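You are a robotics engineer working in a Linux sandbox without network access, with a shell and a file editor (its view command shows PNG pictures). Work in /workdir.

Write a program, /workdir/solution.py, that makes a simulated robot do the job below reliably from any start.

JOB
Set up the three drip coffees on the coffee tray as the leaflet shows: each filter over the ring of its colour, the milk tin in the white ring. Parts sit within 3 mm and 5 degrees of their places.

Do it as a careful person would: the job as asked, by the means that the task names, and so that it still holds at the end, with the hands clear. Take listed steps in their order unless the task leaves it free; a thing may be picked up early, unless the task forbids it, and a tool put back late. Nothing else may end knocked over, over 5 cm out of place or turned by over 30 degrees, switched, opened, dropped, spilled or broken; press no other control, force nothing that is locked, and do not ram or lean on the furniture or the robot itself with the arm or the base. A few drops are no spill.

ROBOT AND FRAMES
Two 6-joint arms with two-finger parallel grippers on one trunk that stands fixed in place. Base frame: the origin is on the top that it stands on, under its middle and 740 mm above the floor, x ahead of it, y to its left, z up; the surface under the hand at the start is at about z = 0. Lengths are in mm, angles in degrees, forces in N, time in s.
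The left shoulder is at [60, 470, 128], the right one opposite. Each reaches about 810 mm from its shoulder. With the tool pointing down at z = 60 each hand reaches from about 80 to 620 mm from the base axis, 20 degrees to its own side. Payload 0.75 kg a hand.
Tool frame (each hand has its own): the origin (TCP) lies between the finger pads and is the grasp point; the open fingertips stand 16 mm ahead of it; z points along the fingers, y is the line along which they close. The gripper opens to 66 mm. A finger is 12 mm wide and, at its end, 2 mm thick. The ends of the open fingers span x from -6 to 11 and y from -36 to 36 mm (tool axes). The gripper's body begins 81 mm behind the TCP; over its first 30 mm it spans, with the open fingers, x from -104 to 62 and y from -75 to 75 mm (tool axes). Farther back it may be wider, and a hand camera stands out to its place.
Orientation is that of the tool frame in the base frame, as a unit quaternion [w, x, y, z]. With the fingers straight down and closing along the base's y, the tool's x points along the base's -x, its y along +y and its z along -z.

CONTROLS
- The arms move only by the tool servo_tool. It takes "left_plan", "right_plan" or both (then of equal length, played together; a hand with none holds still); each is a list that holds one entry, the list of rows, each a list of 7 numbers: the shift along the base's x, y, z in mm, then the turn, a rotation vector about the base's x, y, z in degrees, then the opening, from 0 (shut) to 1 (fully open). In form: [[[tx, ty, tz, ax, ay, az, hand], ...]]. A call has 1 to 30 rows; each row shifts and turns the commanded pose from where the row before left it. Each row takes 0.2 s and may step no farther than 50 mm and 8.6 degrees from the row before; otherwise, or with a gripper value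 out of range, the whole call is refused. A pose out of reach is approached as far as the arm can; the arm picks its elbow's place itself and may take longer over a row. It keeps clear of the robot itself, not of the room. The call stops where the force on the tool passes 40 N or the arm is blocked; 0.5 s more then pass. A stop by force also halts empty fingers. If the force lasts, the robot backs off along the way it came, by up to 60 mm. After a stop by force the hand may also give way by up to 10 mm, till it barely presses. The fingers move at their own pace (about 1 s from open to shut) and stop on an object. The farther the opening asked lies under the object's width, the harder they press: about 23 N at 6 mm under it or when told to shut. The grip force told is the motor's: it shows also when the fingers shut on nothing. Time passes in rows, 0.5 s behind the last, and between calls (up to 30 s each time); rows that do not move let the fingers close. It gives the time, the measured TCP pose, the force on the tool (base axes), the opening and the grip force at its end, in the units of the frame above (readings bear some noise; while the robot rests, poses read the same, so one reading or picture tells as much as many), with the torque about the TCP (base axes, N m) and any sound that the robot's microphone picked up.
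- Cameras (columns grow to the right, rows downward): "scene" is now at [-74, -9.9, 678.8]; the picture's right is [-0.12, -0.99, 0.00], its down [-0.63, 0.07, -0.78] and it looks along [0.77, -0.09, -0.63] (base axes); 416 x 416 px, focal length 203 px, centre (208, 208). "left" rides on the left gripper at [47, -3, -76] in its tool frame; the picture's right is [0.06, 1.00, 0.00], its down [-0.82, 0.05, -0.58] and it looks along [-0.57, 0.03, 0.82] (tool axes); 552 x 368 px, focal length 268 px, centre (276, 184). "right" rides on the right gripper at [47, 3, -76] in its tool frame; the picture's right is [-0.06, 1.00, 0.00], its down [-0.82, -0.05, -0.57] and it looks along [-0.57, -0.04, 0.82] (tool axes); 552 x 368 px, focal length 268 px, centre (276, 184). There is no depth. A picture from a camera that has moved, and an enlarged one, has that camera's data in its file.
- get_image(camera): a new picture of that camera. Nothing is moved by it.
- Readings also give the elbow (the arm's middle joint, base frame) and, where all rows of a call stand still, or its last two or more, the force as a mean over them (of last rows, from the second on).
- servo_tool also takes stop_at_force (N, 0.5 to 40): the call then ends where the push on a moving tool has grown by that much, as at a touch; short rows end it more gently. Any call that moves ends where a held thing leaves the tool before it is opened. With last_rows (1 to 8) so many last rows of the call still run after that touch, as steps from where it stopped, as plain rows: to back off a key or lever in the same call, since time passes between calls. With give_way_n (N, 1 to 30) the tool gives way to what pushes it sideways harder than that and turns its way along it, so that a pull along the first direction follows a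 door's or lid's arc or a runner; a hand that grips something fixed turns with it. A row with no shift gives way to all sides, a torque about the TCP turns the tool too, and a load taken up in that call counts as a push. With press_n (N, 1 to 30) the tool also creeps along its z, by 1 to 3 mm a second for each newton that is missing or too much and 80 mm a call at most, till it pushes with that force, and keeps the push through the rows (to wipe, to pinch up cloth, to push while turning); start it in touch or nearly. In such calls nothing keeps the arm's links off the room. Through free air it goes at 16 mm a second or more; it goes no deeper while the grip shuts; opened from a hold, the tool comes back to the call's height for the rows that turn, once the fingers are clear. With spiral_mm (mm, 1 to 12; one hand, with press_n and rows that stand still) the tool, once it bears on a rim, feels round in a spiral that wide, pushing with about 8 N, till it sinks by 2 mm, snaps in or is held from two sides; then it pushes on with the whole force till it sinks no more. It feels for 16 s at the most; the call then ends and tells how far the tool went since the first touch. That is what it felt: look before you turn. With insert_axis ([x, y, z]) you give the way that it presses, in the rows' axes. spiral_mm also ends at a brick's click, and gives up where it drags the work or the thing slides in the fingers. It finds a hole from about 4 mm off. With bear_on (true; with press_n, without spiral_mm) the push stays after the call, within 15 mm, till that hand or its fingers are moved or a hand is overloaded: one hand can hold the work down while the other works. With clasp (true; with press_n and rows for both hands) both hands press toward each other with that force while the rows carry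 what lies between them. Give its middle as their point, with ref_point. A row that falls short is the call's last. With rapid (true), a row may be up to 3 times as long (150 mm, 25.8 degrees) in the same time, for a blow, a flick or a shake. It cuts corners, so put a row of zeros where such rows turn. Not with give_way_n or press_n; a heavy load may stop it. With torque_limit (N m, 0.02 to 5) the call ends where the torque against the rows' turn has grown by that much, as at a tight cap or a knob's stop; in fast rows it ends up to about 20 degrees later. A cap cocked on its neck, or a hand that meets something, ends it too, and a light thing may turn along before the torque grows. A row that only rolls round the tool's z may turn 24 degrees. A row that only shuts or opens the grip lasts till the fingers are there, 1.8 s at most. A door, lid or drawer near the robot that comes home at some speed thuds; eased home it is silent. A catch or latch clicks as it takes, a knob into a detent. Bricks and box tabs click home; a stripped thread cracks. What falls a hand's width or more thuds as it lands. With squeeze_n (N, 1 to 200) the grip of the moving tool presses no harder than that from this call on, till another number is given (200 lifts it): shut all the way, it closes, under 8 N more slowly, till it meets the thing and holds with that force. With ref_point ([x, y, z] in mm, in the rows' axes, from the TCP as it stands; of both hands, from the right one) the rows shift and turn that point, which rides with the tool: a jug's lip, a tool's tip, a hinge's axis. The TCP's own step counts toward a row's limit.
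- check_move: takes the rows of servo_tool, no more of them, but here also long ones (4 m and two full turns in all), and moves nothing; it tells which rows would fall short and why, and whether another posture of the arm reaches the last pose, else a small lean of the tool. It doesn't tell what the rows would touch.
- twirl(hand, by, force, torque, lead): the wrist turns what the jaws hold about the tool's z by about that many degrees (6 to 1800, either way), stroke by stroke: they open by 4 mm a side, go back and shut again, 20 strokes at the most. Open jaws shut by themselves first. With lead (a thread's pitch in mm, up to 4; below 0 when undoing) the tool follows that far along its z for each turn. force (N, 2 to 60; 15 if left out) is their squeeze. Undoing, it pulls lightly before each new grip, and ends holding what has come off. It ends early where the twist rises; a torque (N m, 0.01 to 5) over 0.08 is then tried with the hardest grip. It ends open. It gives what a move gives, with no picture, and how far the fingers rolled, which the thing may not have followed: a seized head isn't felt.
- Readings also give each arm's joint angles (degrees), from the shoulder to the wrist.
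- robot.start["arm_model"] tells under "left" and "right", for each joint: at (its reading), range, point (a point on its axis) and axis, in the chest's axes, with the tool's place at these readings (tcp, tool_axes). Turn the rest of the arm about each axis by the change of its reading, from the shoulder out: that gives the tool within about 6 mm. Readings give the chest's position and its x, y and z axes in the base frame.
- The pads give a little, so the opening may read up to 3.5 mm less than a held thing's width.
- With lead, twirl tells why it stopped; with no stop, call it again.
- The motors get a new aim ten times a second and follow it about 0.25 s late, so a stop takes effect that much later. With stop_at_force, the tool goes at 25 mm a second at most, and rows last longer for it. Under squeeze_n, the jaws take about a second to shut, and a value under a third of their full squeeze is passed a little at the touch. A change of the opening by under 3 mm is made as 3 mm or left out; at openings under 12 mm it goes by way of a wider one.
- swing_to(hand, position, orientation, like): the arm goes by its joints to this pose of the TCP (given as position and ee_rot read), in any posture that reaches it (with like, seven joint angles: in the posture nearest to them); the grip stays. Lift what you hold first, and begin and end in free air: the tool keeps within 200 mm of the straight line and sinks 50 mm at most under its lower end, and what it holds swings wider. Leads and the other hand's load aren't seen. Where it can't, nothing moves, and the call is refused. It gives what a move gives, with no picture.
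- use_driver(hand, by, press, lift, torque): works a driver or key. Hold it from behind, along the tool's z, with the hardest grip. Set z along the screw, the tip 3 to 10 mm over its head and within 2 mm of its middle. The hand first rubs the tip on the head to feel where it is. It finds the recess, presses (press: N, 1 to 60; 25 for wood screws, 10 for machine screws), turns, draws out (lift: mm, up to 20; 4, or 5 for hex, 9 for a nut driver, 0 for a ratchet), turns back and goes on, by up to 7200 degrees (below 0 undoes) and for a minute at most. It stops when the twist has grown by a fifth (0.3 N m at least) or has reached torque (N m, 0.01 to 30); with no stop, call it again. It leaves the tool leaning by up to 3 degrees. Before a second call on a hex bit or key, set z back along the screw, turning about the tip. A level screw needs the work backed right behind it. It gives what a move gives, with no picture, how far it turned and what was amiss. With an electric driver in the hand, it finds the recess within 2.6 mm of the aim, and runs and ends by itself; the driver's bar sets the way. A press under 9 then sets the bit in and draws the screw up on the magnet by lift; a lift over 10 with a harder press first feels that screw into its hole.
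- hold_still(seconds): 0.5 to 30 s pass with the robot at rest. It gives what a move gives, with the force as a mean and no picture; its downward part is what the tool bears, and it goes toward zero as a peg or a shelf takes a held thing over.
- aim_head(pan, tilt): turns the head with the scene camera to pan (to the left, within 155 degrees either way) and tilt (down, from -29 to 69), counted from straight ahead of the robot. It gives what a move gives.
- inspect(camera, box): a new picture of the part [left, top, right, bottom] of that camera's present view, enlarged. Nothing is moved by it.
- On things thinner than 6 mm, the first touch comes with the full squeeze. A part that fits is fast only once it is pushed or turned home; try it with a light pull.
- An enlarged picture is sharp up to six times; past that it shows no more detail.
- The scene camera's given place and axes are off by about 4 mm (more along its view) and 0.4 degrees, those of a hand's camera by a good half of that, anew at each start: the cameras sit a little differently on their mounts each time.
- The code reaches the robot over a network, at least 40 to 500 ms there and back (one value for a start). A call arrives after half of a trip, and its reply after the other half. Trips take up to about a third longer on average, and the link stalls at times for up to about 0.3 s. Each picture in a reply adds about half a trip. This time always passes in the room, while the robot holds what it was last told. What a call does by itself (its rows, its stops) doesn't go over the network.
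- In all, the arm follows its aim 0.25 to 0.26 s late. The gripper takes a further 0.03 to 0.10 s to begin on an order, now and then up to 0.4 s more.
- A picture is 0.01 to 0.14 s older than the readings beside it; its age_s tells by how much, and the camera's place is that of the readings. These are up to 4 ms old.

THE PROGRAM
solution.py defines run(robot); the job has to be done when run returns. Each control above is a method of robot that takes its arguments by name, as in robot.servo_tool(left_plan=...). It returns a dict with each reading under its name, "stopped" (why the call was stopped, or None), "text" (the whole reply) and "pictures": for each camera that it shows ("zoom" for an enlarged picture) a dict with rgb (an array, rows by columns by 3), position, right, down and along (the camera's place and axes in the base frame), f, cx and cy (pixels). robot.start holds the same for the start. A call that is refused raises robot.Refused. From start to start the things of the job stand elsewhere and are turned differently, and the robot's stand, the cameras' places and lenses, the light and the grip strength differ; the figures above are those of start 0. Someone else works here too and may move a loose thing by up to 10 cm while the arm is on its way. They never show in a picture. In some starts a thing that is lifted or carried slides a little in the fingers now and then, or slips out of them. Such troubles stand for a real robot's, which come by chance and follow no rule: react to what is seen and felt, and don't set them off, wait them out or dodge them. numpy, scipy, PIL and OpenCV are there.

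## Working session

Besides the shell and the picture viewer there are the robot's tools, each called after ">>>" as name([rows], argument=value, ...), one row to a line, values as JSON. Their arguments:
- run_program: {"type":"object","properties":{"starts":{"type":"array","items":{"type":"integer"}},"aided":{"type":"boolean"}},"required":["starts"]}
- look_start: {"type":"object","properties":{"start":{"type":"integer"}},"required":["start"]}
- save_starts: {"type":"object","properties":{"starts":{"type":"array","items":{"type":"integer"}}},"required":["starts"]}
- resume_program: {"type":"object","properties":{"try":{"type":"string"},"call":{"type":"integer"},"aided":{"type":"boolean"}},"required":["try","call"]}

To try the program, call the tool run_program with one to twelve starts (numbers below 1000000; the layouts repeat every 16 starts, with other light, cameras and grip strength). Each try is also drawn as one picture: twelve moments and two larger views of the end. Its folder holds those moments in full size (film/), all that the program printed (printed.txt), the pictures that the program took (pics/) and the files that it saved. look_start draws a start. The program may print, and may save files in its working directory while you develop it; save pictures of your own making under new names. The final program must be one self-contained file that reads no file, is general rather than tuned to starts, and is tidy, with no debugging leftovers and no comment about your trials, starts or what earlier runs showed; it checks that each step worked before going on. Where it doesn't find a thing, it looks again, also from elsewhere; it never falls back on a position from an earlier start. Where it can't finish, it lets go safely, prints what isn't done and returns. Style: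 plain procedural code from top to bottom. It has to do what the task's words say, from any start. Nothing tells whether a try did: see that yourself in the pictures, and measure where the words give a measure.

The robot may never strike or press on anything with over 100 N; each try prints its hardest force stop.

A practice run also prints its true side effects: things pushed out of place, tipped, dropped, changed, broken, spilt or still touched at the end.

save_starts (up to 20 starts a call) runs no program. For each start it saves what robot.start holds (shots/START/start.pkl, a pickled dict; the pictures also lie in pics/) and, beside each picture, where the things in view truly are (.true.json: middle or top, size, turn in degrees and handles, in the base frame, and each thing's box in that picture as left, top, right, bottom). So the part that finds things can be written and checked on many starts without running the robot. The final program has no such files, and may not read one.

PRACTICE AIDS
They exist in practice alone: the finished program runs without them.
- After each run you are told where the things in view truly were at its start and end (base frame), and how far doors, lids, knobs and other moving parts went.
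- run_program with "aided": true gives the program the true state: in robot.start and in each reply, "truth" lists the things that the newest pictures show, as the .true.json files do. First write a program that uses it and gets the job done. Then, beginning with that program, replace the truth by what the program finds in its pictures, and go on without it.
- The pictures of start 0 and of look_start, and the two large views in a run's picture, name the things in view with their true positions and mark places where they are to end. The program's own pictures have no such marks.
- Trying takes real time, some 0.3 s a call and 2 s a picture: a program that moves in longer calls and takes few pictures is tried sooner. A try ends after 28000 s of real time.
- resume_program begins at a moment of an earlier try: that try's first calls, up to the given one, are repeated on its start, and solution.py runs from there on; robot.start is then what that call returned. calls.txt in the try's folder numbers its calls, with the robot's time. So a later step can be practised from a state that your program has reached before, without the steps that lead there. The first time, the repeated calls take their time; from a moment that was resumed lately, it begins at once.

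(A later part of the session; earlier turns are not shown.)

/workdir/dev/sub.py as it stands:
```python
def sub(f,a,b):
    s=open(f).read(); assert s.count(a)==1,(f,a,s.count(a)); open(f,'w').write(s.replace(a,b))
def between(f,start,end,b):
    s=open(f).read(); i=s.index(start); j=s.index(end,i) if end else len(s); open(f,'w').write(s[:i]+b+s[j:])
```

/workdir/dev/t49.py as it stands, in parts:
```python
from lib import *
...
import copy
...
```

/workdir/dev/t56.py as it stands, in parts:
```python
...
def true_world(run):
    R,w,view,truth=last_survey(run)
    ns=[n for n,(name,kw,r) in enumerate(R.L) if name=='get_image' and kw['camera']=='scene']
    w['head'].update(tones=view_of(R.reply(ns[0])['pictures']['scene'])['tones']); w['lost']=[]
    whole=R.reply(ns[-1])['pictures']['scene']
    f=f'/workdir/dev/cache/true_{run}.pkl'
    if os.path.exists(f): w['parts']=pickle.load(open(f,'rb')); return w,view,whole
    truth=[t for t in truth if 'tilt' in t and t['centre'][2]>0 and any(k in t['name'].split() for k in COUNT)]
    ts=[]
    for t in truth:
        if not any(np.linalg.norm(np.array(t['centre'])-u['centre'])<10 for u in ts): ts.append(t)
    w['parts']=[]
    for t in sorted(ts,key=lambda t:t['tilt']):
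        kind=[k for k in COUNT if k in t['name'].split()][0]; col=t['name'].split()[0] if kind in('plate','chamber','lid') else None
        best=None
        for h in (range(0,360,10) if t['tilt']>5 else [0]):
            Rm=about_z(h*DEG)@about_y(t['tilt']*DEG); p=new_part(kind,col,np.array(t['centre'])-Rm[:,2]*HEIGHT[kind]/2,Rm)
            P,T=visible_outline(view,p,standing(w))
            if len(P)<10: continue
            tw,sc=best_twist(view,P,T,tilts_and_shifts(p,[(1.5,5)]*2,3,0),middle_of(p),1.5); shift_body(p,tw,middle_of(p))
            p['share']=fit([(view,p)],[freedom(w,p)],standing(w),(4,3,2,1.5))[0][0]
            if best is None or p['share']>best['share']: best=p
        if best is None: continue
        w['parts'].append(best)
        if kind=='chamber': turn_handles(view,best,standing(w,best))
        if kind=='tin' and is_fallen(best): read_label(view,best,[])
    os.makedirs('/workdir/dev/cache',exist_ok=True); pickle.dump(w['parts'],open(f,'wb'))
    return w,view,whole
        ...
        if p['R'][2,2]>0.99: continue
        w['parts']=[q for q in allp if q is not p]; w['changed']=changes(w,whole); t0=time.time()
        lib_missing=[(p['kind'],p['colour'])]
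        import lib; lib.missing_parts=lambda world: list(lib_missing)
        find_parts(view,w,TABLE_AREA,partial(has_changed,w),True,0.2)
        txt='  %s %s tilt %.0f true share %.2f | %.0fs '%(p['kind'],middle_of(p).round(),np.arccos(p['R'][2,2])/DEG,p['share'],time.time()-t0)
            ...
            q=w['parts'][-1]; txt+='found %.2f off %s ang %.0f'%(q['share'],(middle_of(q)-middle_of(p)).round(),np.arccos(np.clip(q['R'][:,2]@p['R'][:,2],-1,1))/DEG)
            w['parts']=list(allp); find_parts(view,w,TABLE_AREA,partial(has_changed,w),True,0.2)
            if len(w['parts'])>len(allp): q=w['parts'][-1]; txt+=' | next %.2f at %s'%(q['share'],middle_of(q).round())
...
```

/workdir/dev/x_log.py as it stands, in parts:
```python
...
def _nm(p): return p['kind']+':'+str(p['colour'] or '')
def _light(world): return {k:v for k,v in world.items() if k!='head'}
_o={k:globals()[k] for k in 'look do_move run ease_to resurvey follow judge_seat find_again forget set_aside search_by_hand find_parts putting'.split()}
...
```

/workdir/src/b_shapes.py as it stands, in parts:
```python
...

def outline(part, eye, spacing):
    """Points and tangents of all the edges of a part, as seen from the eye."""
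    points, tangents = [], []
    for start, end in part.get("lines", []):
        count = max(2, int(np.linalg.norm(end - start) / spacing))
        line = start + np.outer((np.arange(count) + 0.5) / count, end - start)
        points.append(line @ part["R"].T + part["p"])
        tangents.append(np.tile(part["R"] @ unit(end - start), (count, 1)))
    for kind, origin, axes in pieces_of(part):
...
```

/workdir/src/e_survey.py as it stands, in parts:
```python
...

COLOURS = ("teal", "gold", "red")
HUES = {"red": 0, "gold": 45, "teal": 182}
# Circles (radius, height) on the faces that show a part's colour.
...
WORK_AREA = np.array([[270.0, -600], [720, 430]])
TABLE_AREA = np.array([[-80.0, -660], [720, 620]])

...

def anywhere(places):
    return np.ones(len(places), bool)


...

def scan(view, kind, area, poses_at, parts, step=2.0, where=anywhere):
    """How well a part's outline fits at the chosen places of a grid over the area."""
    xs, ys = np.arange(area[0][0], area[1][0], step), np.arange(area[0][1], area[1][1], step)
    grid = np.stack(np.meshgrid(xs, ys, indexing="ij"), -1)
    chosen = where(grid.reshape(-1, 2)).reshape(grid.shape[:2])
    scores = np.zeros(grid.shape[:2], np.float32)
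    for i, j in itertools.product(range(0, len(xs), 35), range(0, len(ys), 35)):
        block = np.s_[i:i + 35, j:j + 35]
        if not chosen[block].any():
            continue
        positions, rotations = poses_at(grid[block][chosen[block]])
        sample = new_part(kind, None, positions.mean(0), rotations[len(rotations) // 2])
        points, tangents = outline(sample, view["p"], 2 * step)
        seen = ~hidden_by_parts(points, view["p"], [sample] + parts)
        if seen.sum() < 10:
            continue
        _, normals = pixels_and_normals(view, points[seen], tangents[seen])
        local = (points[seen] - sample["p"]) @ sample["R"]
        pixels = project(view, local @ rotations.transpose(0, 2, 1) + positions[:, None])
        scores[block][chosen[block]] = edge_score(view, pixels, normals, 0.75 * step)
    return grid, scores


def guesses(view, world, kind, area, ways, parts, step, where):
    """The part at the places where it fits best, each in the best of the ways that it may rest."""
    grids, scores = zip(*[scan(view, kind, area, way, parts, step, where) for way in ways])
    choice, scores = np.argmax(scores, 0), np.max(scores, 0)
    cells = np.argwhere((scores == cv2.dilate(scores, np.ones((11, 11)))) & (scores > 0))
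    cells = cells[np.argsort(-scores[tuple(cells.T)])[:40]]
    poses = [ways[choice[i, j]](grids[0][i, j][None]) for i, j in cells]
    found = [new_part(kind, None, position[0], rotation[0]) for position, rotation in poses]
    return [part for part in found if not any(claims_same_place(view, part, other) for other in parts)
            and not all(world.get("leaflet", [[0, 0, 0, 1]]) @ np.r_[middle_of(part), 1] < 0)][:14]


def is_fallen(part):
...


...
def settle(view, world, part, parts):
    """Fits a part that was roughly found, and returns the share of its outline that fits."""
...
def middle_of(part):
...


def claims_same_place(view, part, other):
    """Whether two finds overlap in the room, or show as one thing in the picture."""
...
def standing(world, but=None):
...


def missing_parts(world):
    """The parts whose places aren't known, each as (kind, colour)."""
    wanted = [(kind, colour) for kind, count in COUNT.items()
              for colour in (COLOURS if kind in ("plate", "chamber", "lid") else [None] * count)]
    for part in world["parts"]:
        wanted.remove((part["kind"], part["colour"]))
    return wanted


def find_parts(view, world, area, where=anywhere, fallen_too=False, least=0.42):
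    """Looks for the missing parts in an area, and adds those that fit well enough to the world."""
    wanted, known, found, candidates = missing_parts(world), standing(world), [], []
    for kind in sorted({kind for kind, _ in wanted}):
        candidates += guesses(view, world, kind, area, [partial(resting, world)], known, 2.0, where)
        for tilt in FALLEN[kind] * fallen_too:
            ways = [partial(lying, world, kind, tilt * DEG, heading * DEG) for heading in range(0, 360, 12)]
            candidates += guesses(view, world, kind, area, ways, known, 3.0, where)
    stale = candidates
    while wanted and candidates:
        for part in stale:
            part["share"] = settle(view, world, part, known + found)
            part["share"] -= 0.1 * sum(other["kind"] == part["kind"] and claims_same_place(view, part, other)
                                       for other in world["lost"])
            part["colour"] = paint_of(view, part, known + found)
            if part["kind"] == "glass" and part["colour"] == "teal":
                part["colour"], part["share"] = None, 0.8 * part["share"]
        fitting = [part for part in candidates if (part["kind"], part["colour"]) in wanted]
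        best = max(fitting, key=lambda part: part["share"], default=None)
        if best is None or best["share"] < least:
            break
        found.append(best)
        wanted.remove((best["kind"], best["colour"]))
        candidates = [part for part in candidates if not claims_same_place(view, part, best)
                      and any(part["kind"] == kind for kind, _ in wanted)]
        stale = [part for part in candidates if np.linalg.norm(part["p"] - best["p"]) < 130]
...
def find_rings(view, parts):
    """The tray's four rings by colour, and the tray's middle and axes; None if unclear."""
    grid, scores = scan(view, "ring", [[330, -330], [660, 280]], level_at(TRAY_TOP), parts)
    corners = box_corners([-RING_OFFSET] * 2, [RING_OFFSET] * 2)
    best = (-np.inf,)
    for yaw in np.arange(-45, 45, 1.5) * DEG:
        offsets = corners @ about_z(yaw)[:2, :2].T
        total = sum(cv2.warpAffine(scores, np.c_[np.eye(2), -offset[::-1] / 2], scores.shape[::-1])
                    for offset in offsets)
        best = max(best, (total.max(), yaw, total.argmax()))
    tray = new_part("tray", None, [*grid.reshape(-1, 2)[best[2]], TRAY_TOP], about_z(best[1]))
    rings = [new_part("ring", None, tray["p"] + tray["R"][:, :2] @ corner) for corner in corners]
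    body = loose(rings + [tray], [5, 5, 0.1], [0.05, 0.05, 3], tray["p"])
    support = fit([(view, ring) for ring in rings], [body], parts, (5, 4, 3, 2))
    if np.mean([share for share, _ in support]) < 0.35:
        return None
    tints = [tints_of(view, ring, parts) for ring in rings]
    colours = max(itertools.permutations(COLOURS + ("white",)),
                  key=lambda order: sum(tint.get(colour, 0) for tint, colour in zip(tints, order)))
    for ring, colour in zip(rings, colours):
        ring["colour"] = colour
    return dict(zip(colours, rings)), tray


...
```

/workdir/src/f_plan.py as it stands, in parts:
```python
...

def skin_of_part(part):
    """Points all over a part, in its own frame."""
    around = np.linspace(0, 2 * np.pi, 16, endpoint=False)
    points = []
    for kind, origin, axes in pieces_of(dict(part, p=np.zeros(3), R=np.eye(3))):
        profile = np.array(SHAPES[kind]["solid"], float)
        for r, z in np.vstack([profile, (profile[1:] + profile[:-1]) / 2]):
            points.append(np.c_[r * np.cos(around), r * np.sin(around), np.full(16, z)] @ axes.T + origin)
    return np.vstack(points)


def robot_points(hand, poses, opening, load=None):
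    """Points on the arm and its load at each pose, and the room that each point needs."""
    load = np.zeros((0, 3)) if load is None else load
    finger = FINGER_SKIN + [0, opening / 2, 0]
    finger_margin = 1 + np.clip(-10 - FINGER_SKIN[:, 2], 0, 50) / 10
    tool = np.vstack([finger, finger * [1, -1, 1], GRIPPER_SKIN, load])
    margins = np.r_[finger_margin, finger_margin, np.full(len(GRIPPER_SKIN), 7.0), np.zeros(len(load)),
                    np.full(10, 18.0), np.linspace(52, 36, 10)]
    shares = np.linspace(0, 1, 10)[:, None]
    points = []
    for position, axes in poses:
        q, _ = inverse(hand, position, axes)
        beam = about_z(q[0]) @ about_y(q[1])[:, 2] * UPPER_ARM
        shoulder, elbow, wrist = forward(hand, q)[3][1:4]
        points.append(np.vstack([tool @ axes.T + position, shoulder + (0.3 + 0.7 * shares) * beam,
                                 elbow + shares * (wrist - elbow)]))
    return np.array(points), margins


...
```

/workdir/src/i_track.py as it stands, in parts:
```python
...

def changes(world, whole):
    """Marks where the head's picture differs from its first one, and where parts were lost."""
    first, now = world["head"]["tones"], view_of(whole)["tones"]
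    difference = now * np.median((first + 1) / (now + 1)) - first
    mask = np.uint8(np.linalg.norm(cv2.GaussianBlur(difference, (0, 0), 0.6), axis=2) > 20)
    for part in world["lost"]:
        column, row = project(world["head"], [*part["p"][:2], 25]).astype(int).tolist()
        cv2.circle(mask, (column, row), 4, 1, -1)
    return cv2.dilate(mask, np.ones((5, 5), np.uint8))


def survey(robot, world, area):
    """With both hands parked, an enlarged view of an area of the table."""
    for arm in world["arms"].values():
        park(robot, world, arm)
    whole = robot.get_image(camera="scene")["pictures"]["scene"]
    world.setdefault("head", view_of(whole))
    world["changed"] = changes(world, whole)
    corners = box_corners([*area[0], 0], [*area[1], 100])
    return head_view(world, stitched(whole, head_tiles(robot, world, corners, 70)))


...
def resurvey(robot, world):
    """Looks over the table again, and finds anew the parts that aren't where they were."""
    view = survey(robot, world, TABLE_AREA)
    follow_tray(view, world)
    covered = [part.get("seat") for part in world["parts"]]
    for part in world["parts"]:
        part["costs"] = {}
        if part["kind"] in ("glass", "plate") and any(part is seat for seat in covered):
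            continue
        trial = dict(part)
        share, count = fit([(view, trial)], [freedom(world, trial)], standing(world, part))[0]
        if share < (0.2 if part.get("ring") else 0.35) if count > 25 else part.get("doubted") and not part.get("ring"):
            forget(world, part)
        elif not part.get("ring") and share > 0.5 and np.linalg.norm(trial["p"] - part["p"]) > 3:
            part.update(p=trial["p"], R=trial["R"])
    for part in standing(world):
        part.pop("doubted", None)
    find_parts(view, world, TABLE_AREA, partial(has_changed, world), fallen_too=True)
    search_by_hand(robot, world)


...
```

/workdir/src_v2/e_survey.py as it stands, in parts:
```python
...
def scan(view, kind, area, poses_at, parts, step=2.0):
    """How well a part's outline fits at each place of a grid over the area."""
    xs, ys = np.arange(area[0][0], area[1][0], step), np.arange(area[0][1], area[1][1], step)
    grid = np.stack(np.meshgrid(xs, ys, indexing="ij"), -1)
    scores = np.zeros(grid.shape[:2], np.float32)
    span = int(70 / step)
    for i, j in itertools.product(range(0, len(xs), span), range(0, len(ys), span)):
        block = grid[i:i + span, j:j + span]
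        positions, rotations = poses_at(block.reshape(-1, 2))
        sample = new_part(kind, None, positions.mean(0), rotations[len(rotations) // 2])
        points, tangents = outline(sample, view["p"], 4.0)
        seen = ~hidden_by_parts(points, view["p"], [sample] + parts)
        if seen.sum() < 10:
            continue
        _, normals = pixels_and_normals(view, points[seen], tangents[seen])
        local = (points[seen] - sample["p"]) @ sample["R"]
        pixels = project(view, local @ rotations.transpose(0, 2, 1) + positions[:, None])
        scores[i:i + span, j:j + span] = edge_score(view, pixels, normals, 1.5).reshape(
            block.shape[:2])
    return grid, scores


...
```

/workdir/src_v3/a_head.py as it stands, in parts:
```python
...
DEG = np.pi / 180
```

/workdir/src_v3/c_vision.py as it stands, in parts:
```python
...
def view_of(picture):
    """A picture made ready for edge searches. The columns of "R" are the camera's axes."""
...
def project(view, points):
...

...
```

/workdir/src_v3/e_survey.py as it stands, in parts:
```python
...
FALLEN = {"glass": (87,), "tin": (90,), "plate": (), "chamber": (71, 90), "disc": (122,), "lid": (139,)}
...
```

```bash
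cd /workdir/dev; cat > /tmp/e.py <<'EOF'
import sys; sys.path.insert(0,'/workdir/dev')
from sub import *
B='/workdir/src/b_shapes.py'; E='/workdir/src/e_survey.py'; I='/workdir/src/i_track.py'; F='/workdir/src/f_plan.py'
s=open(F).read(); skin=s[s.index('def skin_of_part'):s.index('def robot_points')]
between(F,'def skin_of_part','def robot_points','')
sub(B,'def outline(',skin+'def outline(')
between(E,'def anywhere','def scan(','''def anywhere(points):
    return np.full(len(points), 0.5)


def changed_at(world, points):
    """For each point, from 0 to 1, whether the head sees something new there."""
    last = np.array(world["changed"].shape[::-1]) - 1
    column, row = np.rint(project(world["head"], points)).astype(int).clip(0, last).T
    return world["changed"][row, column]


''')
sub(E,'''step=2.0, where=anywhere):
    """How well a part's outline fits at the chosen places of a grid over the area."""''','''step=2.0, likely=anywhere):
    """How well a part's outline fits at the likely places of a grid over the area."""''')
sub(E,'''    chosen = where(grid.reshape(-1, 2)).reshape(grid.shape[:2])''','''    chosen = likely(np.insert(grid.reshape(-1, 2), 2, 25, 1)).reshape(grid.shape[:2]) > 0.1''')
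sub(E,'ways, parts, step, where):','ways, parts, step, likely):')
sub(E,'way, parts, step, where)','way, parts, step, likely)')
sub(E,'area, where=anywhere, fallen_too','area, likely=anywhere, fallen_too')
sub(E,'known, 2.0, where)','known, 2.0, likely)')
sub(E,'known, 3.0, where)','known, 3.0, likely)')
sub(E,'''            part["share"] -= 0.1 * sum(other["kind"] == part["kind"] and claims_same_place(view, part, other)
                                       for other in world["lost"])
''','''            part["share"] += 0.3 * (likely(skin_of_part(part) @ part["R"].T + part["p"]).mean() - 0.5)
            part["share"] -= 0.1 * sum(np.linalg.norm(middle_of(part) - middle_of(other)) < 15
                                       for other in world["lost"] if other["kind"] == part["kind"])
''')
between(I,'def changes','def survey','''def note_changes(world):
    """Marks where the head's picture has changed, but for the known parts, and where parts were lost."""
    first, now = world["head"]["tones"], world["latest"]["tones"]
    difference = now * np.median((first + 1) / (now + 1)) - first
    mask = np.float32(np.linalg.norm(cv2.GaussianBlur(difference, (0, 0), 0.6), axis=2) > 20)
    for parts, mark in ((world["lost"], 0.5), (world["parts"], 0)):
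        for part in parts:
            pixels = project(world["head"], skin_of_part(part) @ part["R"].T + part["p"])
            cv2.fillConvexPoly(mask, cv2.convexHull(np.int32(np.rint(pixels))), mark)
    world["changed"] = cv2.GaussianBlur(mask, (0, 0), 1.2)


''')
sub(I,'''            cv2.fillConvexPoly(mask, cv2.convexHull(np.int32(np.rint(pixels))), mark)
''','''            shape = cv2.fillConvexPoly(0 * mask, cv2.convexHull(np.int32(np.rint(pixels))), 1)
            mask = np.maximum(mask, mark * shape) if mark else mask * (1 - shape)
''')
sub(I,'''    world.setdefault("head", view_of(whole))
    world["changed"] = changes(world, whole)
''','''    world["latest"] = view_of(whole)
    world.setdefault("head", world["latest"])
''')
sub(I,'''    find_parts(view, world, TABLE_AREA, partial(has_changed, world), fallen_too=True)
''','''    note_changes(world)
    find_parts(view, world, TABLE_AREA, partial(changed_at, world), fallen_too=True)
''')
sub('/workdir/dev/t56.py',"w['changed']=changes(w,whole)","w['latest']=view_of(whole); w['lost']=[p]*(not is_fallen(p)); note_changes(w); w['lost']=[]")
s=open('/workdir/dev/t56.py').read().replace('has_changed','changed_at').replace("w['parts']=list(allp); find","w['parts']=list(allp); note_changes(w); find"); open('/workdir/dev/t56.py','w').write(s)
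sub('/workdir/dev/x_log.py',"if k!='head'}","if k not in('head','latest','changed')}")
EOF
python3 /tmp/e.py; export OMP_NUM_THREADS=1; (python3 t56.py 019_start3 019_start5  > /tmp/a.txt 2>&1 & python3 t56.py 019_start9 018_start3 018_start10 > /tmp/b.txt 2>&1; wait); cat /tmp/a.txt /tmp/b.txt
```

```text
019_start3 15
  lid [ 638. -431.   20.] tilt 15 true share 0.84 | 8s found 0.71 off [ 1. -1.  0.] ang 3 | next 0.59 at [307. 424.  16.]
  tin [245. 437.  28.] tilt 82 true share 0.68 | 8s found 0.57 off [27. -7. -3.] ang 49 | next 0.41 at [291. 515.  24.]
  glass [ 261. -405.   28.] tilt 86 true share 0.66 | 8s found 0.71 off [-0. -0. -0.] ang 1 | next 0.36 at [ 389. -282.   35.]
  glass [382. 292.  35.] tilt 86 true share 0.50 | 8s found 0.54 off [-0.  0.  0.] ang 0 | next 0.36 at [ 389. -282.   35.]
  chamber [ 650. -490.   29.] tilt 90 true share 0.93 | 13s found 1.07 off [ 1. -0. -0.] ang 0 | next 0.36 at [ 587. -453.   33.]
019_start5 13
  plate [488. 113.  20.] tilt 10 true share 0.74 | 2s found 0.79 off [ 4.  1. -4.] ang 0
  chamber [ 602. -440.   31.] tilt 71 true share 0.91 | 12s found 1.05 off [-4.  3.  3.] ang 0 | next 0.35 at [ 543. -404.   40.]
  glass [ 219. -388.   26.] tilt 87 true share 0.57 | 8s found 0.35 off [198. 640.   8.] ang 166 | next 0.35 at [417. 252.  34.]
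  glass [ 214. -496.   26.] tilt 87 true share 0.62 | 9s found 0.71 off [-0.  0.  0.] ang 0 | next 0.35 at [417. 252.  34.]
  glass [610. 274.  36.] tilt 87 true share 0.48 | 9s found 0.56 off [ 0.  0. -0.] ang 0 | next 0.35 at [417. 252.  34.]
  chamber [ 498. -170.   36.] tilt 90 true share 0.91 | 15s found 0.99 off [-0.  0.  0.] ang 0 | next 0.36 at [450.  92.  40.]
  tin [482. 270.  33.] tilt 90 true share 0.76 | 7s found 0.91 off [ 0. -0. -0.] ang 0 | next 0.36 at [443. 260.  33.]
  lid [302. 175.  15.] tilt 140 true share 0.78 | 6s found 0.89 off [-1. -0.  1.] ang 0 | next 0.35 at [ 562. -402.   24.]
019_start9 15
  chamber [ 561. -523.   32.] tilt 71 true share 0.95 | 16s found 1.08 off [ 1. -1. -1.] ang 0 | next 0.35 at [ 521. -487.   29.]
  glass [ 216. -423.   27.] tilt 87 true share 0.67 | 9s found 0.78 off [ 0. -0. -0.] ang 0 | next 0.41 at [356. 299.  48.]
  glass [ 318. -201.   28.] tilt 86 true share 0.43 | 9s found 0.47 off [ 2. -0.  1.] ang 3 | next 0.41 at [356. 299.  48.]
  glass [605. 278.  36.] tilt 87 true share 0.66 | 9s found 0.74 off [ 0.  0. -0.] ang 0 | next 0.41 at [356. 299.  48.]
  chamber [312. 251.  30.] tilt 90 true share 0.78 | 15s found 0.95 off [ 0.  0. -0.] ang 0 | next 0.29 at [ 449. -283.   40.]
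  tin [428. 334.  33.] tilt 90 true share 0.86 | 9s found 0.98 off [ 0.  0. -0.] ang 0 | next 0.36 at [470. 110.  34.]
018_start3 15
  chamber [ 533. -438.   36.] tilt 16 true share 0.92 | 5s found 0.88 off [-0.  0.  0.] ang 0
  disc [ 519. -172.   22.] tilt 122 true share 0.88 | 1s found 1.01 off [ 0. -0. -0.] ang 0 | next 0.33 at [ 102. -584.   14.]
018_start10 16
  glass [314. 261.  44.] tilt 11 true share 0.69 | 4s found 0.65 off [0. 0. 0.] ang 0 | next 0.44 at [ 352. -202.   34.]
  disc [ 672. -151.   22.] tilt 17 true share 0.89 | 3s found 0.87 off [ 1. -0. -1.] ang 0 | next 0.43 at [ 319. -228.   18.]
  disc [ 639. -371.   22.] tilt 121 true share 0.79 | 2s found 0.85 off [ 0. -0. -0.] ang 1 | next 0.43 at [ 319. -228.   18.]
```

```bash
cd /workdir/dev; cat > t57.py <<'EOF'
from t56 import *
for run,xy in (('019_start5',(219,-388)),('019_start3',(245,437))):
    w,view,whole=true_world(run); allp=list(w['parts']); p=min(allp,key=lambda p:np.linalg.norm(middle_of(p)[:2]-xy))
    w['parts']=[q for q in allp if q is not p]; w['latest']=view_of(whole); note_changes(w)
    print(run,'changed',changed_at(w,middle_of(p)[None]),changed_at(w,skin_of_part(p)@p['R'].T+p['p']).mean(),'heading',np.arctan2(p['R'][1,2],p['R'][0,2])/DEG,'leaflet',(w['leaflet']@np.r_[middle_of(p),1]).max())
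    kind=p['kind']; area=np.array([np.array(xy)-45,np.array(xy)+45])
    for h in range(0,360,12):
        g,s=scan(view,kind,area,partial(lying,w,kind,FALLEN[kind][0]*DEG,h*DEG),standing(w),3.0); i=np.unravel_index(s.argmax(),s.shape); print(h,g[i],'%.2f'%s.max(),end=' | ')
    print()
    ways=[partial(lying,w,kind,FALLEN[kind][0]*DEG,h*DEG) for h in range(0,360,12)]
    for q in guesses(view,w,kind,TABLE_AREA,ways,standing(w),3.0,partial(changed_at,w)): print(middle_of(q).round(),np.round(np.arctan2(q['R'][1,2],q['R'][0,2])/DEG),'%.2f'%settle(view,w,q,standing(w)))
EOF
python3 t57.py
```

```text
019_start5 changed [0.03] 0.5516792 heading -179.4927003632349 leaflet 162.24459069127587
0 [ 207. -391.] 0.08 | 12 [ 204. -388.] 0.06 | 24 [ 207. -382.] 0.05 | 36 [ 174. -400.] 0.05 | 48 [ 204. -415.] 0.04 | 60 [ 192. -427.] 0.06 | 72 [ 195. -415.] 0.06 | 84 [ 201. -433.] 0.05 | 96 [ 231. -415.] 0.05 | 108 [ 231. -433.] 0.05 | 120 [ 177. -412.] 0.05 | 132 [ 192. -412.] 0.06 | 144 [ 243. -412.] 0.05 | 156 [ 174. -376.] 0.06 | 168 [ 219. -385.] 0.07 | 180 [ 219. -388.] 0.18 | 192 [ 219. -394.] 0.07 | 204 [ 177. -397.] 0.07 | 216 [ 225. -409.] 0.05 | 228 [ 201. -403.] 0.04 | 240 [ 234. -433.] 0.05 | 252 [ 174. -364.] 0.05 | 264 [ 189. -421.] 0.06 | 276 [ 201. -433.] 0.05 | 288 [ 180. -433.] 0.06 | 300 [ 201. -400.] 0.05 | 312 [ 186. -355.] 0.05 | 324 [ 201. -418.] 0.06 | 336 [ 195. -427.] 0.04 | 348 [ 207. -391.] 0.06 | 
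[ 481. -213.   35.] 108.0 0.32
[ 574. -405.   35.] -36.0 0.27
[355. 105.  35.] 96.0 0.34
[ 424. -177.   35.] 12.0 0.24
[418. 255.  35.] 12.0 0.27
[388. 177.  35.] -108.0 0.12
[ 454. -138.   35.] -72.0 0.29
[358. 159.  35.] -36.0 0.27
[298. 219.  27.] 96.0 0.25
[ 544. -465.   27.] 48.0 0.20
[ 640. -384.   35.] -144.0 0.23
[ 433. -225.   35.] 72.0 0.20
[ 433. -114.   57.] 36.0 0.27
[538. 276.  35.] 0.0 0.19
019_start3 changed [1.] 0.98543155 heading 128.92787799136397 leaflet 314.2927591983056
0 [269. 428.] 0.13 | 12 [248. 440.] 0.11 | 24 [242. 443.] 0.12 | 36 [248. 440.] 0.14 | 48 [245. 440.] 0.12 | 60 [260. 476.] 0.12 | 72 [212. 476.] 0.12 | 84 [260. 464.] 0.12 | 96 [218. 473.] 0.12 | 108 [239. 470.] 0.12 | 120 [251. 437.] 0.15 | 132 [221. 476.] 0.12 | 144 [209. 461.] 0.12 | 156 [209. 473.] 0.10 | 168 [251. 470.] 0.12 | 180 [269. 428.] 0.13 | 192 [248. 440.] 0.11 | 204 [242. 443.] 0.12 | 216 [248. 440.] 0.14 | 228 [245. 440.] 0.12 | 240 [260. 476.] 0.12 | 252 [212. 476.] 0.12 | 264 [260. 464.] 0.12 | 276 [218. 473.] 0.12 | 288 [239. 470.] 0.12 | 300 [251. 437.] 0.15 | 312 [221. 476.] 0.12 | 324 [209. 461.] 0.12 | 336 [209. 473.] 0.10 | 348 [251. 470.] 0.12 | 
[229. 504.  25.] 156.0 0.43
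[247. 435.  25.] -48.0 0.69
[190. 495.  25.] 156.0 0.34
[460. 102.  33.] 0.0 0.39
[271. 429.  25.] 0.0 0.44
[262. 504.  25.] 0.0 0.41
[ 316. -180.   25.] 132.0 0.29
[220. 477.  25.] -36.0 0.43
[ 577. -450.   25.] 144.0 0.29
[358. 483.  25.] 12.0 0.25
[295. 432.  25.] 24.0 0.38
[301. 576.  25.] -36.0 0.28
[343. 336.  33.] 96.0 0.23
[310. 453.  25.] 72.0 0.34
```

```bash
cd /workdir/dev; cat > /tmp/e.py <<'EOF'
import sys; sys.path.insert(0,'/workdir/dev')
from sub import *
B='/workdir/src/b_shapes.py'; E='/workdir/src/e_survey.py'; I='/workdir/src/i_track.py'; F='/workdir/src/f_plan.py'
sub(I,'''    mask = np.float32(np.linalg.norm(cv2.GaussianBlur(difference, (0, 0), 0.6), axis=2) > 20)
''','''    mask = np.clip(np.linalg.norm(cv2.GaussianBlur(difference, (0, 0), 0.6), axis=2) / 14 - 0.6, 0, 1)
    mask = cv2.morphologyEx(mask, cv2.MORPH_CLOSE, np.ones((7, 7)))
''')
sub(E,'''            if part["kind"] == "glass" and part["colour"] == "teal":
                part["colour"], part["share"] = None, 0.8 * part["share"]
''','''            if (part["kind"], part["colour"]) == ("glass", "teal") or (
                    part["kind"] not in COLOURED and part["colour"] and is_fallen(part)):
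                part["colour"], part["share"] = None, 0.8 * part["share"]
''')
sub(E,'''COLOURS if kind in ("plate", "chamber", "lid") else''','''COLOURS if kind in COLOURED else''')
sub(E,'''COLOURS = ("teal", "gold", "red")
''','''COLOURS, COLOURED = ("teal", "gold", "red"), ("plate", "chamber", "lid")
''')
EOF
python3 /tmp/e.py; export OMP_NUM_THREADS=1; (python3 t56.py 019_start3 019_start5  > /tmp/a.txt 2>&1 & python3 t56.py 019_start9 018_start3 018_start10 > /tmp/b.txt 2>&1; wait); cat /tmp/a.txt /tmp/b.txt
```

```text
019_start3 15
  lid [ 638. -431.   20.] tilt 15 true share 0.84 | 6s found 0.73 off [ 1. -1.  0.] ang 3 | next 0.64 at [307. 424.  16.]
  tin [245. 437.  28.] tilt 82 true share 0.68 | 7s found 0.67 off [ 2.  2. -2.] ang 1 | next 0.49 at [263. 505.  25.]
  glass [ 261. -405.   28.] tilt 86 true share 0.66 | 7s found 0.74 off [-0. -0. -0.] ang 1 | next 0.43 at [ 389. -282.   35.]
  glass [382. 292.  35.] tilt 86 true share 0.50 | 7s found 0.60 off [-0.  0.  0.] ang 0 | next 0.43 at [ 389. -282.   35.]
  chamber [ 650. -490.   29.] tilt 90 true share 0.93 | 12s found 1.07 off [ 1. -0. -0.] ang 0 | next 0.30 at [ 586. -112.   53.]
019_start5 13
  plate [488. 113.  20.] tilt 10 true share 0.74 | 1s found 0.80 off [ 4.  1. -4.] ang 0 | next 0.22 at [290. 506.   8.]
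  chamber [ 602. -440.   31.] tilt 71 true share 0.91 | 15s found 1.05 off [-4.  3.  3.] ang 0 | next 0.36 at [ 543. -404.   40.]
  glass [ 219. -388.   26.] tilt 87 true share 0.57 | 11s found 0.65 off [ 0. -0. -0.] ang 0 | next 0.36 at [417. 252.  34.]
  glass [ 214. -496.   26.] tilt 87 true share 0.62 | 10s found 0.74 off [-0.  0.  0.] ang 0 | next 0.36 at [417. 252.  34.]
  glass [610. 274.  36.] tilt 87 true share 0.48 | 9s found 0.58 off [ 0.  0. -0.] ang 0 | next 0.36 at [417. 252.  34.]
  chamber [ 498. -170.   36.] tilt 90 true share 0.91 | 14s found 1.00 off [-0.  0.  0.] ang 0 | next 0.37 at [450.  92.  40.]
  tin [482. 270.  33.] tilt 90 true share 0.76 | 10s found 0.95 off [ 0. -0. -0.] ang 0 | next 0.37 at [443. 260.  33.]
  lid [302. 175.  15.] tilt 140 true share 0.78 | 6s found 0.90 off [-1. -0.  1.] ang 0 | next 0.47 at [ 565. -397.   23.]
019_start9 15
  chamber [ 561. -523.   32.] tilt 71 true share 0.95 | 14s found 1.09 off [ 1. -1. -1.] ang 0 | next 0.39 at [ 521. -487.   29.]
  glass [ 216. -423.   27.] tilt 87 true share 0.67 | 9s found 0.80 off [ 0. -0. -0.] ang 0 | next 0.43 at [356. 299.  48.]
  glass [ 318. -201.   28.] tilt 86 true share 0.43 | 8s found 0.54 off [ 2. -0.  1.] ang 3 | next 0.43 at [356. 299.  48.]
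  glass [605. 278.  36.] tilt 87 true share 0.66 | 9s found 0.76 off [ 0.  0. -0.] ang 0 | next 0.43 at [356. 299.  48.]
  chamber [312. 251.  30.] tilt 90 true share 0.78 | 16s found 0.95 off [ 0.  0. -0.] ang 0 | next 0.32 at [ 449. -283.   40.]
  tin [428. 334.  33.] tilt 90 true share 0.86 | 12s found 1.00 off [ 0.  0. -0.] ang 0 | next 0.35 at [ 366. -138.   32.]
018_start3 15
  chamber [ 533. -438.   36.] tilt 16 true share 0.92 | 7s found 0.88 off [-0.  0.  0.] ang 0
  disc [ 519. -172.   22.] tilt 122 true share 0.88 | 2s found 0.65 off [ 1. -0.  2.] ang 122 | next 0.34 at [ 318. -298.   14.]
018_start10 16
  glass [314. 261.  44.] tilt 11 true share 0.69 | 4s found 0.65 off [0. 0. 0.] ang 0 | next 0.42 at [ 352. -251.   35.]
  disc [ 672. -151.   22.] tilt 17 true share 0.89 | 3s found 0.87 off [ 1. -0. -1.] ang 0 | next 0.46 at [ 319. -256.   18.]
  disc [ 639. -371.   22.] tilt 121 true share 0.79 | 2s found 0.86 off [ 0. -0. -0.] ang 1 | next 0.46 at [ 319. -256.   18.]
```

```bash
cd /workdir/dev; sed -i "s/for run,xy in .*/for run,xy in (('018_start3',(519,-172)),):/" t57.py; python3 t57.py
```

```text
018_start3 changed [1.] 0.978267 heading 148.6877909299276 leaflet 197.81387429902026
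0 [ 522. -172.] 0.17 | 12 [ 522. -169.] 0.18 | 24 [ 522. -169.] 0.20 | 36 [ 522. -163.] 0.18 | 48 [ 519. -160.] 0.18 | 60 [ 519. -154.] 0.19 | 72 [ 516. -151.] 0.15 | 84 [ 513. -154.] 0.12 | 96 [ 483. -184.] 0.13 | 108 [ 474. -187.] 0.13 | 120 [ 522. -166.] 0.14 | 132 [ 513. -166.] 0.17 | 144 [ 519. -172.] 0.23 | 156 [ 519. -172.] 0.21 | 168 [ 513. -169.] 0.15 | 180 [ 507. -175.] 0.16 | 192 [ 480. -184.] 0.14 | 204 [ 513. -181.] 0.14 | 216 [ 498. -148.] 0.14 | 228 [ 492. -151.] 0.11 | 240 [ 489. -151.] 0.13 | 252 [ 504. -199.] 0.13 | 264 [ 510. -187.] 0.13 | 276 [ 513. -190.] 0.15 | 288 [ 516. -190.] 0.16 | 300 [ 519. -184.] 0.19 | 312 [ 519. -178.] 0.19 | 324 [ 522. -178.] 0.21 | 336 [ 522. -172.] 0.18 | 348 [ 504. -169.] 0.18 | 
[ 523. -168.   22.] 24.0 0.37
[ 316. -240.   14.] 180.0 0.42
[ 316. -198.   14.] 180.0 0.34
[ 316. -297.   14.] 180.0 0.46
[316. -99.  14.] 180.0 0.35
[316. -42.  14.] 180.0 0.32
[262. 435.  14.] -156.0 0.45
[ 145. -441.   14.] -36.0 0.35
[ 136. -528.   14.] 156.0 0.28
[ 451. -177.   22.] 36.0 0.27
[ 484. -183.   22.] 96.0 0.27
[ 466. -147.   22.] 0.0 0.29
[ 304. -324.   14.] -108.0 0.31
[ 106. -588.   14.] 156.0 0.23
```

```bash
cd /workdir/dev; cat > /tmp/e.py <<'EOF'
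import sys; sys.path.insert(0,'/workdir/dev')
from sub import *
E='/workdir/src/e_survey.py'
sub(E,'parts, step=2.0, likely=anywhere):','parts, likely=anywhere):')
sub(E,'''    xs, ys = np.arange(area[0][0], area[1][0], step), np.arange(area[0][1], area[1][1], step)
''','''    xs, ys = (np.arange(low, high, SCAN_STEP) for low, high in zip(*area))
''')
sub(E,'view["p"], 2 * step)','view["p"], 2 * SCAN_STEP)')
sub(E,'normals, 0.75 * step)','normals, 1.5)')
sub(E,'ways, parts, step, likely):','ways, parts, likely):')
sub(E,'way, parts, step, likely)','way, parts, likely)')
sub(E,'known, 2.0, likely)','known, likely)')
sub(E,'-offset[::-1] / 2]','-offset[::-1] / SCAN_STEP]')
sub(E,'''        for tilt in FALLEN[kind] * fallen_too:
            ways = [partial(lying, world, kind, tilt * DEG, heading * DEG) for heading in range(0, 360, 12)]
            candidates += guesses(view, world, kind, area, ways, known, 3.0, likely)
''','''        for tilt, headings in itertools.product(FALLEN[kind] * fallen_too, np.arange(36).reshape(3, 12) * 10):
            ways = [partial(lying, world, kind, tilt * DEG, heading * DEG) for heading in headings]
            candidates += guesses(view, world, kind, area, ways, known, likely)[:8]
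''')
sub(E,'TABLE_AREA = np','SCAN_STEP = 2.0\nTABLE_AREA = np')
EOF
python3 /tmp/e.py; export OMP_NUM_THREADS=1; (python3 t56.py 019_start3 019_start5  > /tmp/a.txt 2>&1 & python3 t56.py 019_start9 018_start3 018_start10 > /tmp/b.txt 2>&1; wait); cat /tmp/a.txt /tmp/b.txt
```

```text
Still running in the background as job /tmp/bash_jobs.1000/d2a6413c9bf4 (pid 7154).
```

```bash
cat /tmp/a.txt /tmp/b.txt
```

```text
019_start3 15
  lid [ 638. -431.   20.] tilt 15 true share 0.84 | 23s found 0.73 off [ 1. -1.  0.] ang 3 | next 0.64 at [710. 155.  16.]
  tin [245. 437.  28.] tilt 82 true share 0.68 | 26s found 0.81 off [ 5.  4. -2.] ang 2 | next 0.61 at [716. 143.  25.]
  glass [ 261. -405.   28.] tilt 86 true share 0.66 | 33s found 0.74 off [-0. -0. -0.] ang 1 | next 0.43 at [ 389. -282.   35.]
  glass [382. 292.  35.] tilt 86 true share 0.50 | 30s found 0.61 off [ 0.  0. -0.] ang 0 | next 0.43 at [ 389. -282.   35.]
  chamber [ 650. -490.   29.] tilt 90 true share 0.93 | 49s found 1.06 off [ 1. -0. -1.] ang 0 | next 0.39 at [ 589. -116.   36.]
019_start5 13
  plate [488. 113.  20.] tilt 10 true share 0.74 | 2s found 0.80 off [ 4.  1. -4.] ang 0 | next 0.22 at [290. 506.   8.]
  chamber [ 602. -440.   31.] tilt 71 true share 0.91 | 55s found 0.94 off [-6.  3.  4.] ang 1 | next 0.41 at [ 570. -414.   42.]
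  glass [ 219. -388.   26.] tilt 87 true share 0.57 | 36s found 0.64 off [ 0. -0. -0.] ang 0 | next 0.35 at [ 453. -151.   34.]
  glass [ 214. -496.   26.] tilt 87 true share 0.62 | 33s found 0.70 off [ 0. -0. -0.] ang 3 | next 0.35 at [ 453. -151.   34.]
  glass [610. 274.  36.] tilt 87 true share 0.48 | 34s found 0.57 off [ 0.  0. -0.] ang 0 | next 0.35 at [ 453. -151.   34.]
  chamber [ 498. -170.   36.] tilt 90 true share 0.91 | 47s found 1.00 off [-0.  0.  0.] ang 0 | next 0.43 at [ 451. -167.   42.]
  tin [482. 270.  33.] tilt 90 true share 0.76 | 27s found 0.96 off [ 0. -0. -0.] ang 0 | next 0.35 at [ 455. -152.   33.]
  lid [302. 175.  15.] tilt 140 true share 0.78 | 24s found 0.91 off [-1. -0.  1.] ang 0 | next 0.39 at [ 564. -396.   23.]
019_start9 15
  chamber [ 561. -523.   32.] tilt 71 true share 0.95 | 58s found 1.09 off [ 0. -0. -0.] ang 0 | next 0.40 at [ 522. -487.   29.]
  glass [ 216. -423.   27.] tilt 87 true share 0.67 | 35s found 0.80 off [ 0. -0. -0.] ang 0 | next 0.43 at [356. 299.  48.]
  glass [ 318. -201.   28.] tilt 86 true share 0.43 | 35s found 0.55 off [ 2. -0.  1.] ang 3 | next 0.43 at [356. 299.  48.]
  glass [605. 278.  36.] tilt 87 true share 0.66 | 35s found 0.72 off [ 1.  1. -1.] ang 2 | next 0.43 at [356. 299.  48.]
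  chamber [312. 251.  30.] tilt 90 true share 0.78 | 63s found 0.93 off [ 0.  0. -1.] ang 0 | next 0.37 at [ 447. -286.   40.]
  tin [428. 334.  33.] tilt 90 true share 0.86 | 36s found 1.02 off [-0. -0.  0.] ang 0 | next 0.36 at [301. 196.  25.]
018_start3 15
  chamber [ 533. -438.   36.] tilt 16 true share 0.92 | 18s found 0.88 off [-0.  0.  0.] ang 0
  disc [ 519. -172.   22.] tilt 122 true share 0.88 | 5s found 1.02 off [ 1. -0. -1.] ang 0 | next 0.33 at [ 479. -144.   23.]
018_start10 16
  glass [314. 261.  44.] tilt 11 true share 0.69 | 14s found 0.65 off [0. 0. 0.] ang 0 | next 0.37 at [354.  73.  36.]
  disc [ 672. -151.   22.] tilt 17 true share 0.89 | 6s found 0.87 off [ 1. -0. -1.] ang 0 | next 0.50 at [ 395. -234.   21.]
  disc [ 639. -371.   22.] tilt 121 true share 0.79 | 5s found 0.86 off [ 0. -0. -0.] ang 1 | next 0.50 at [ 395. -234.   21.]
```

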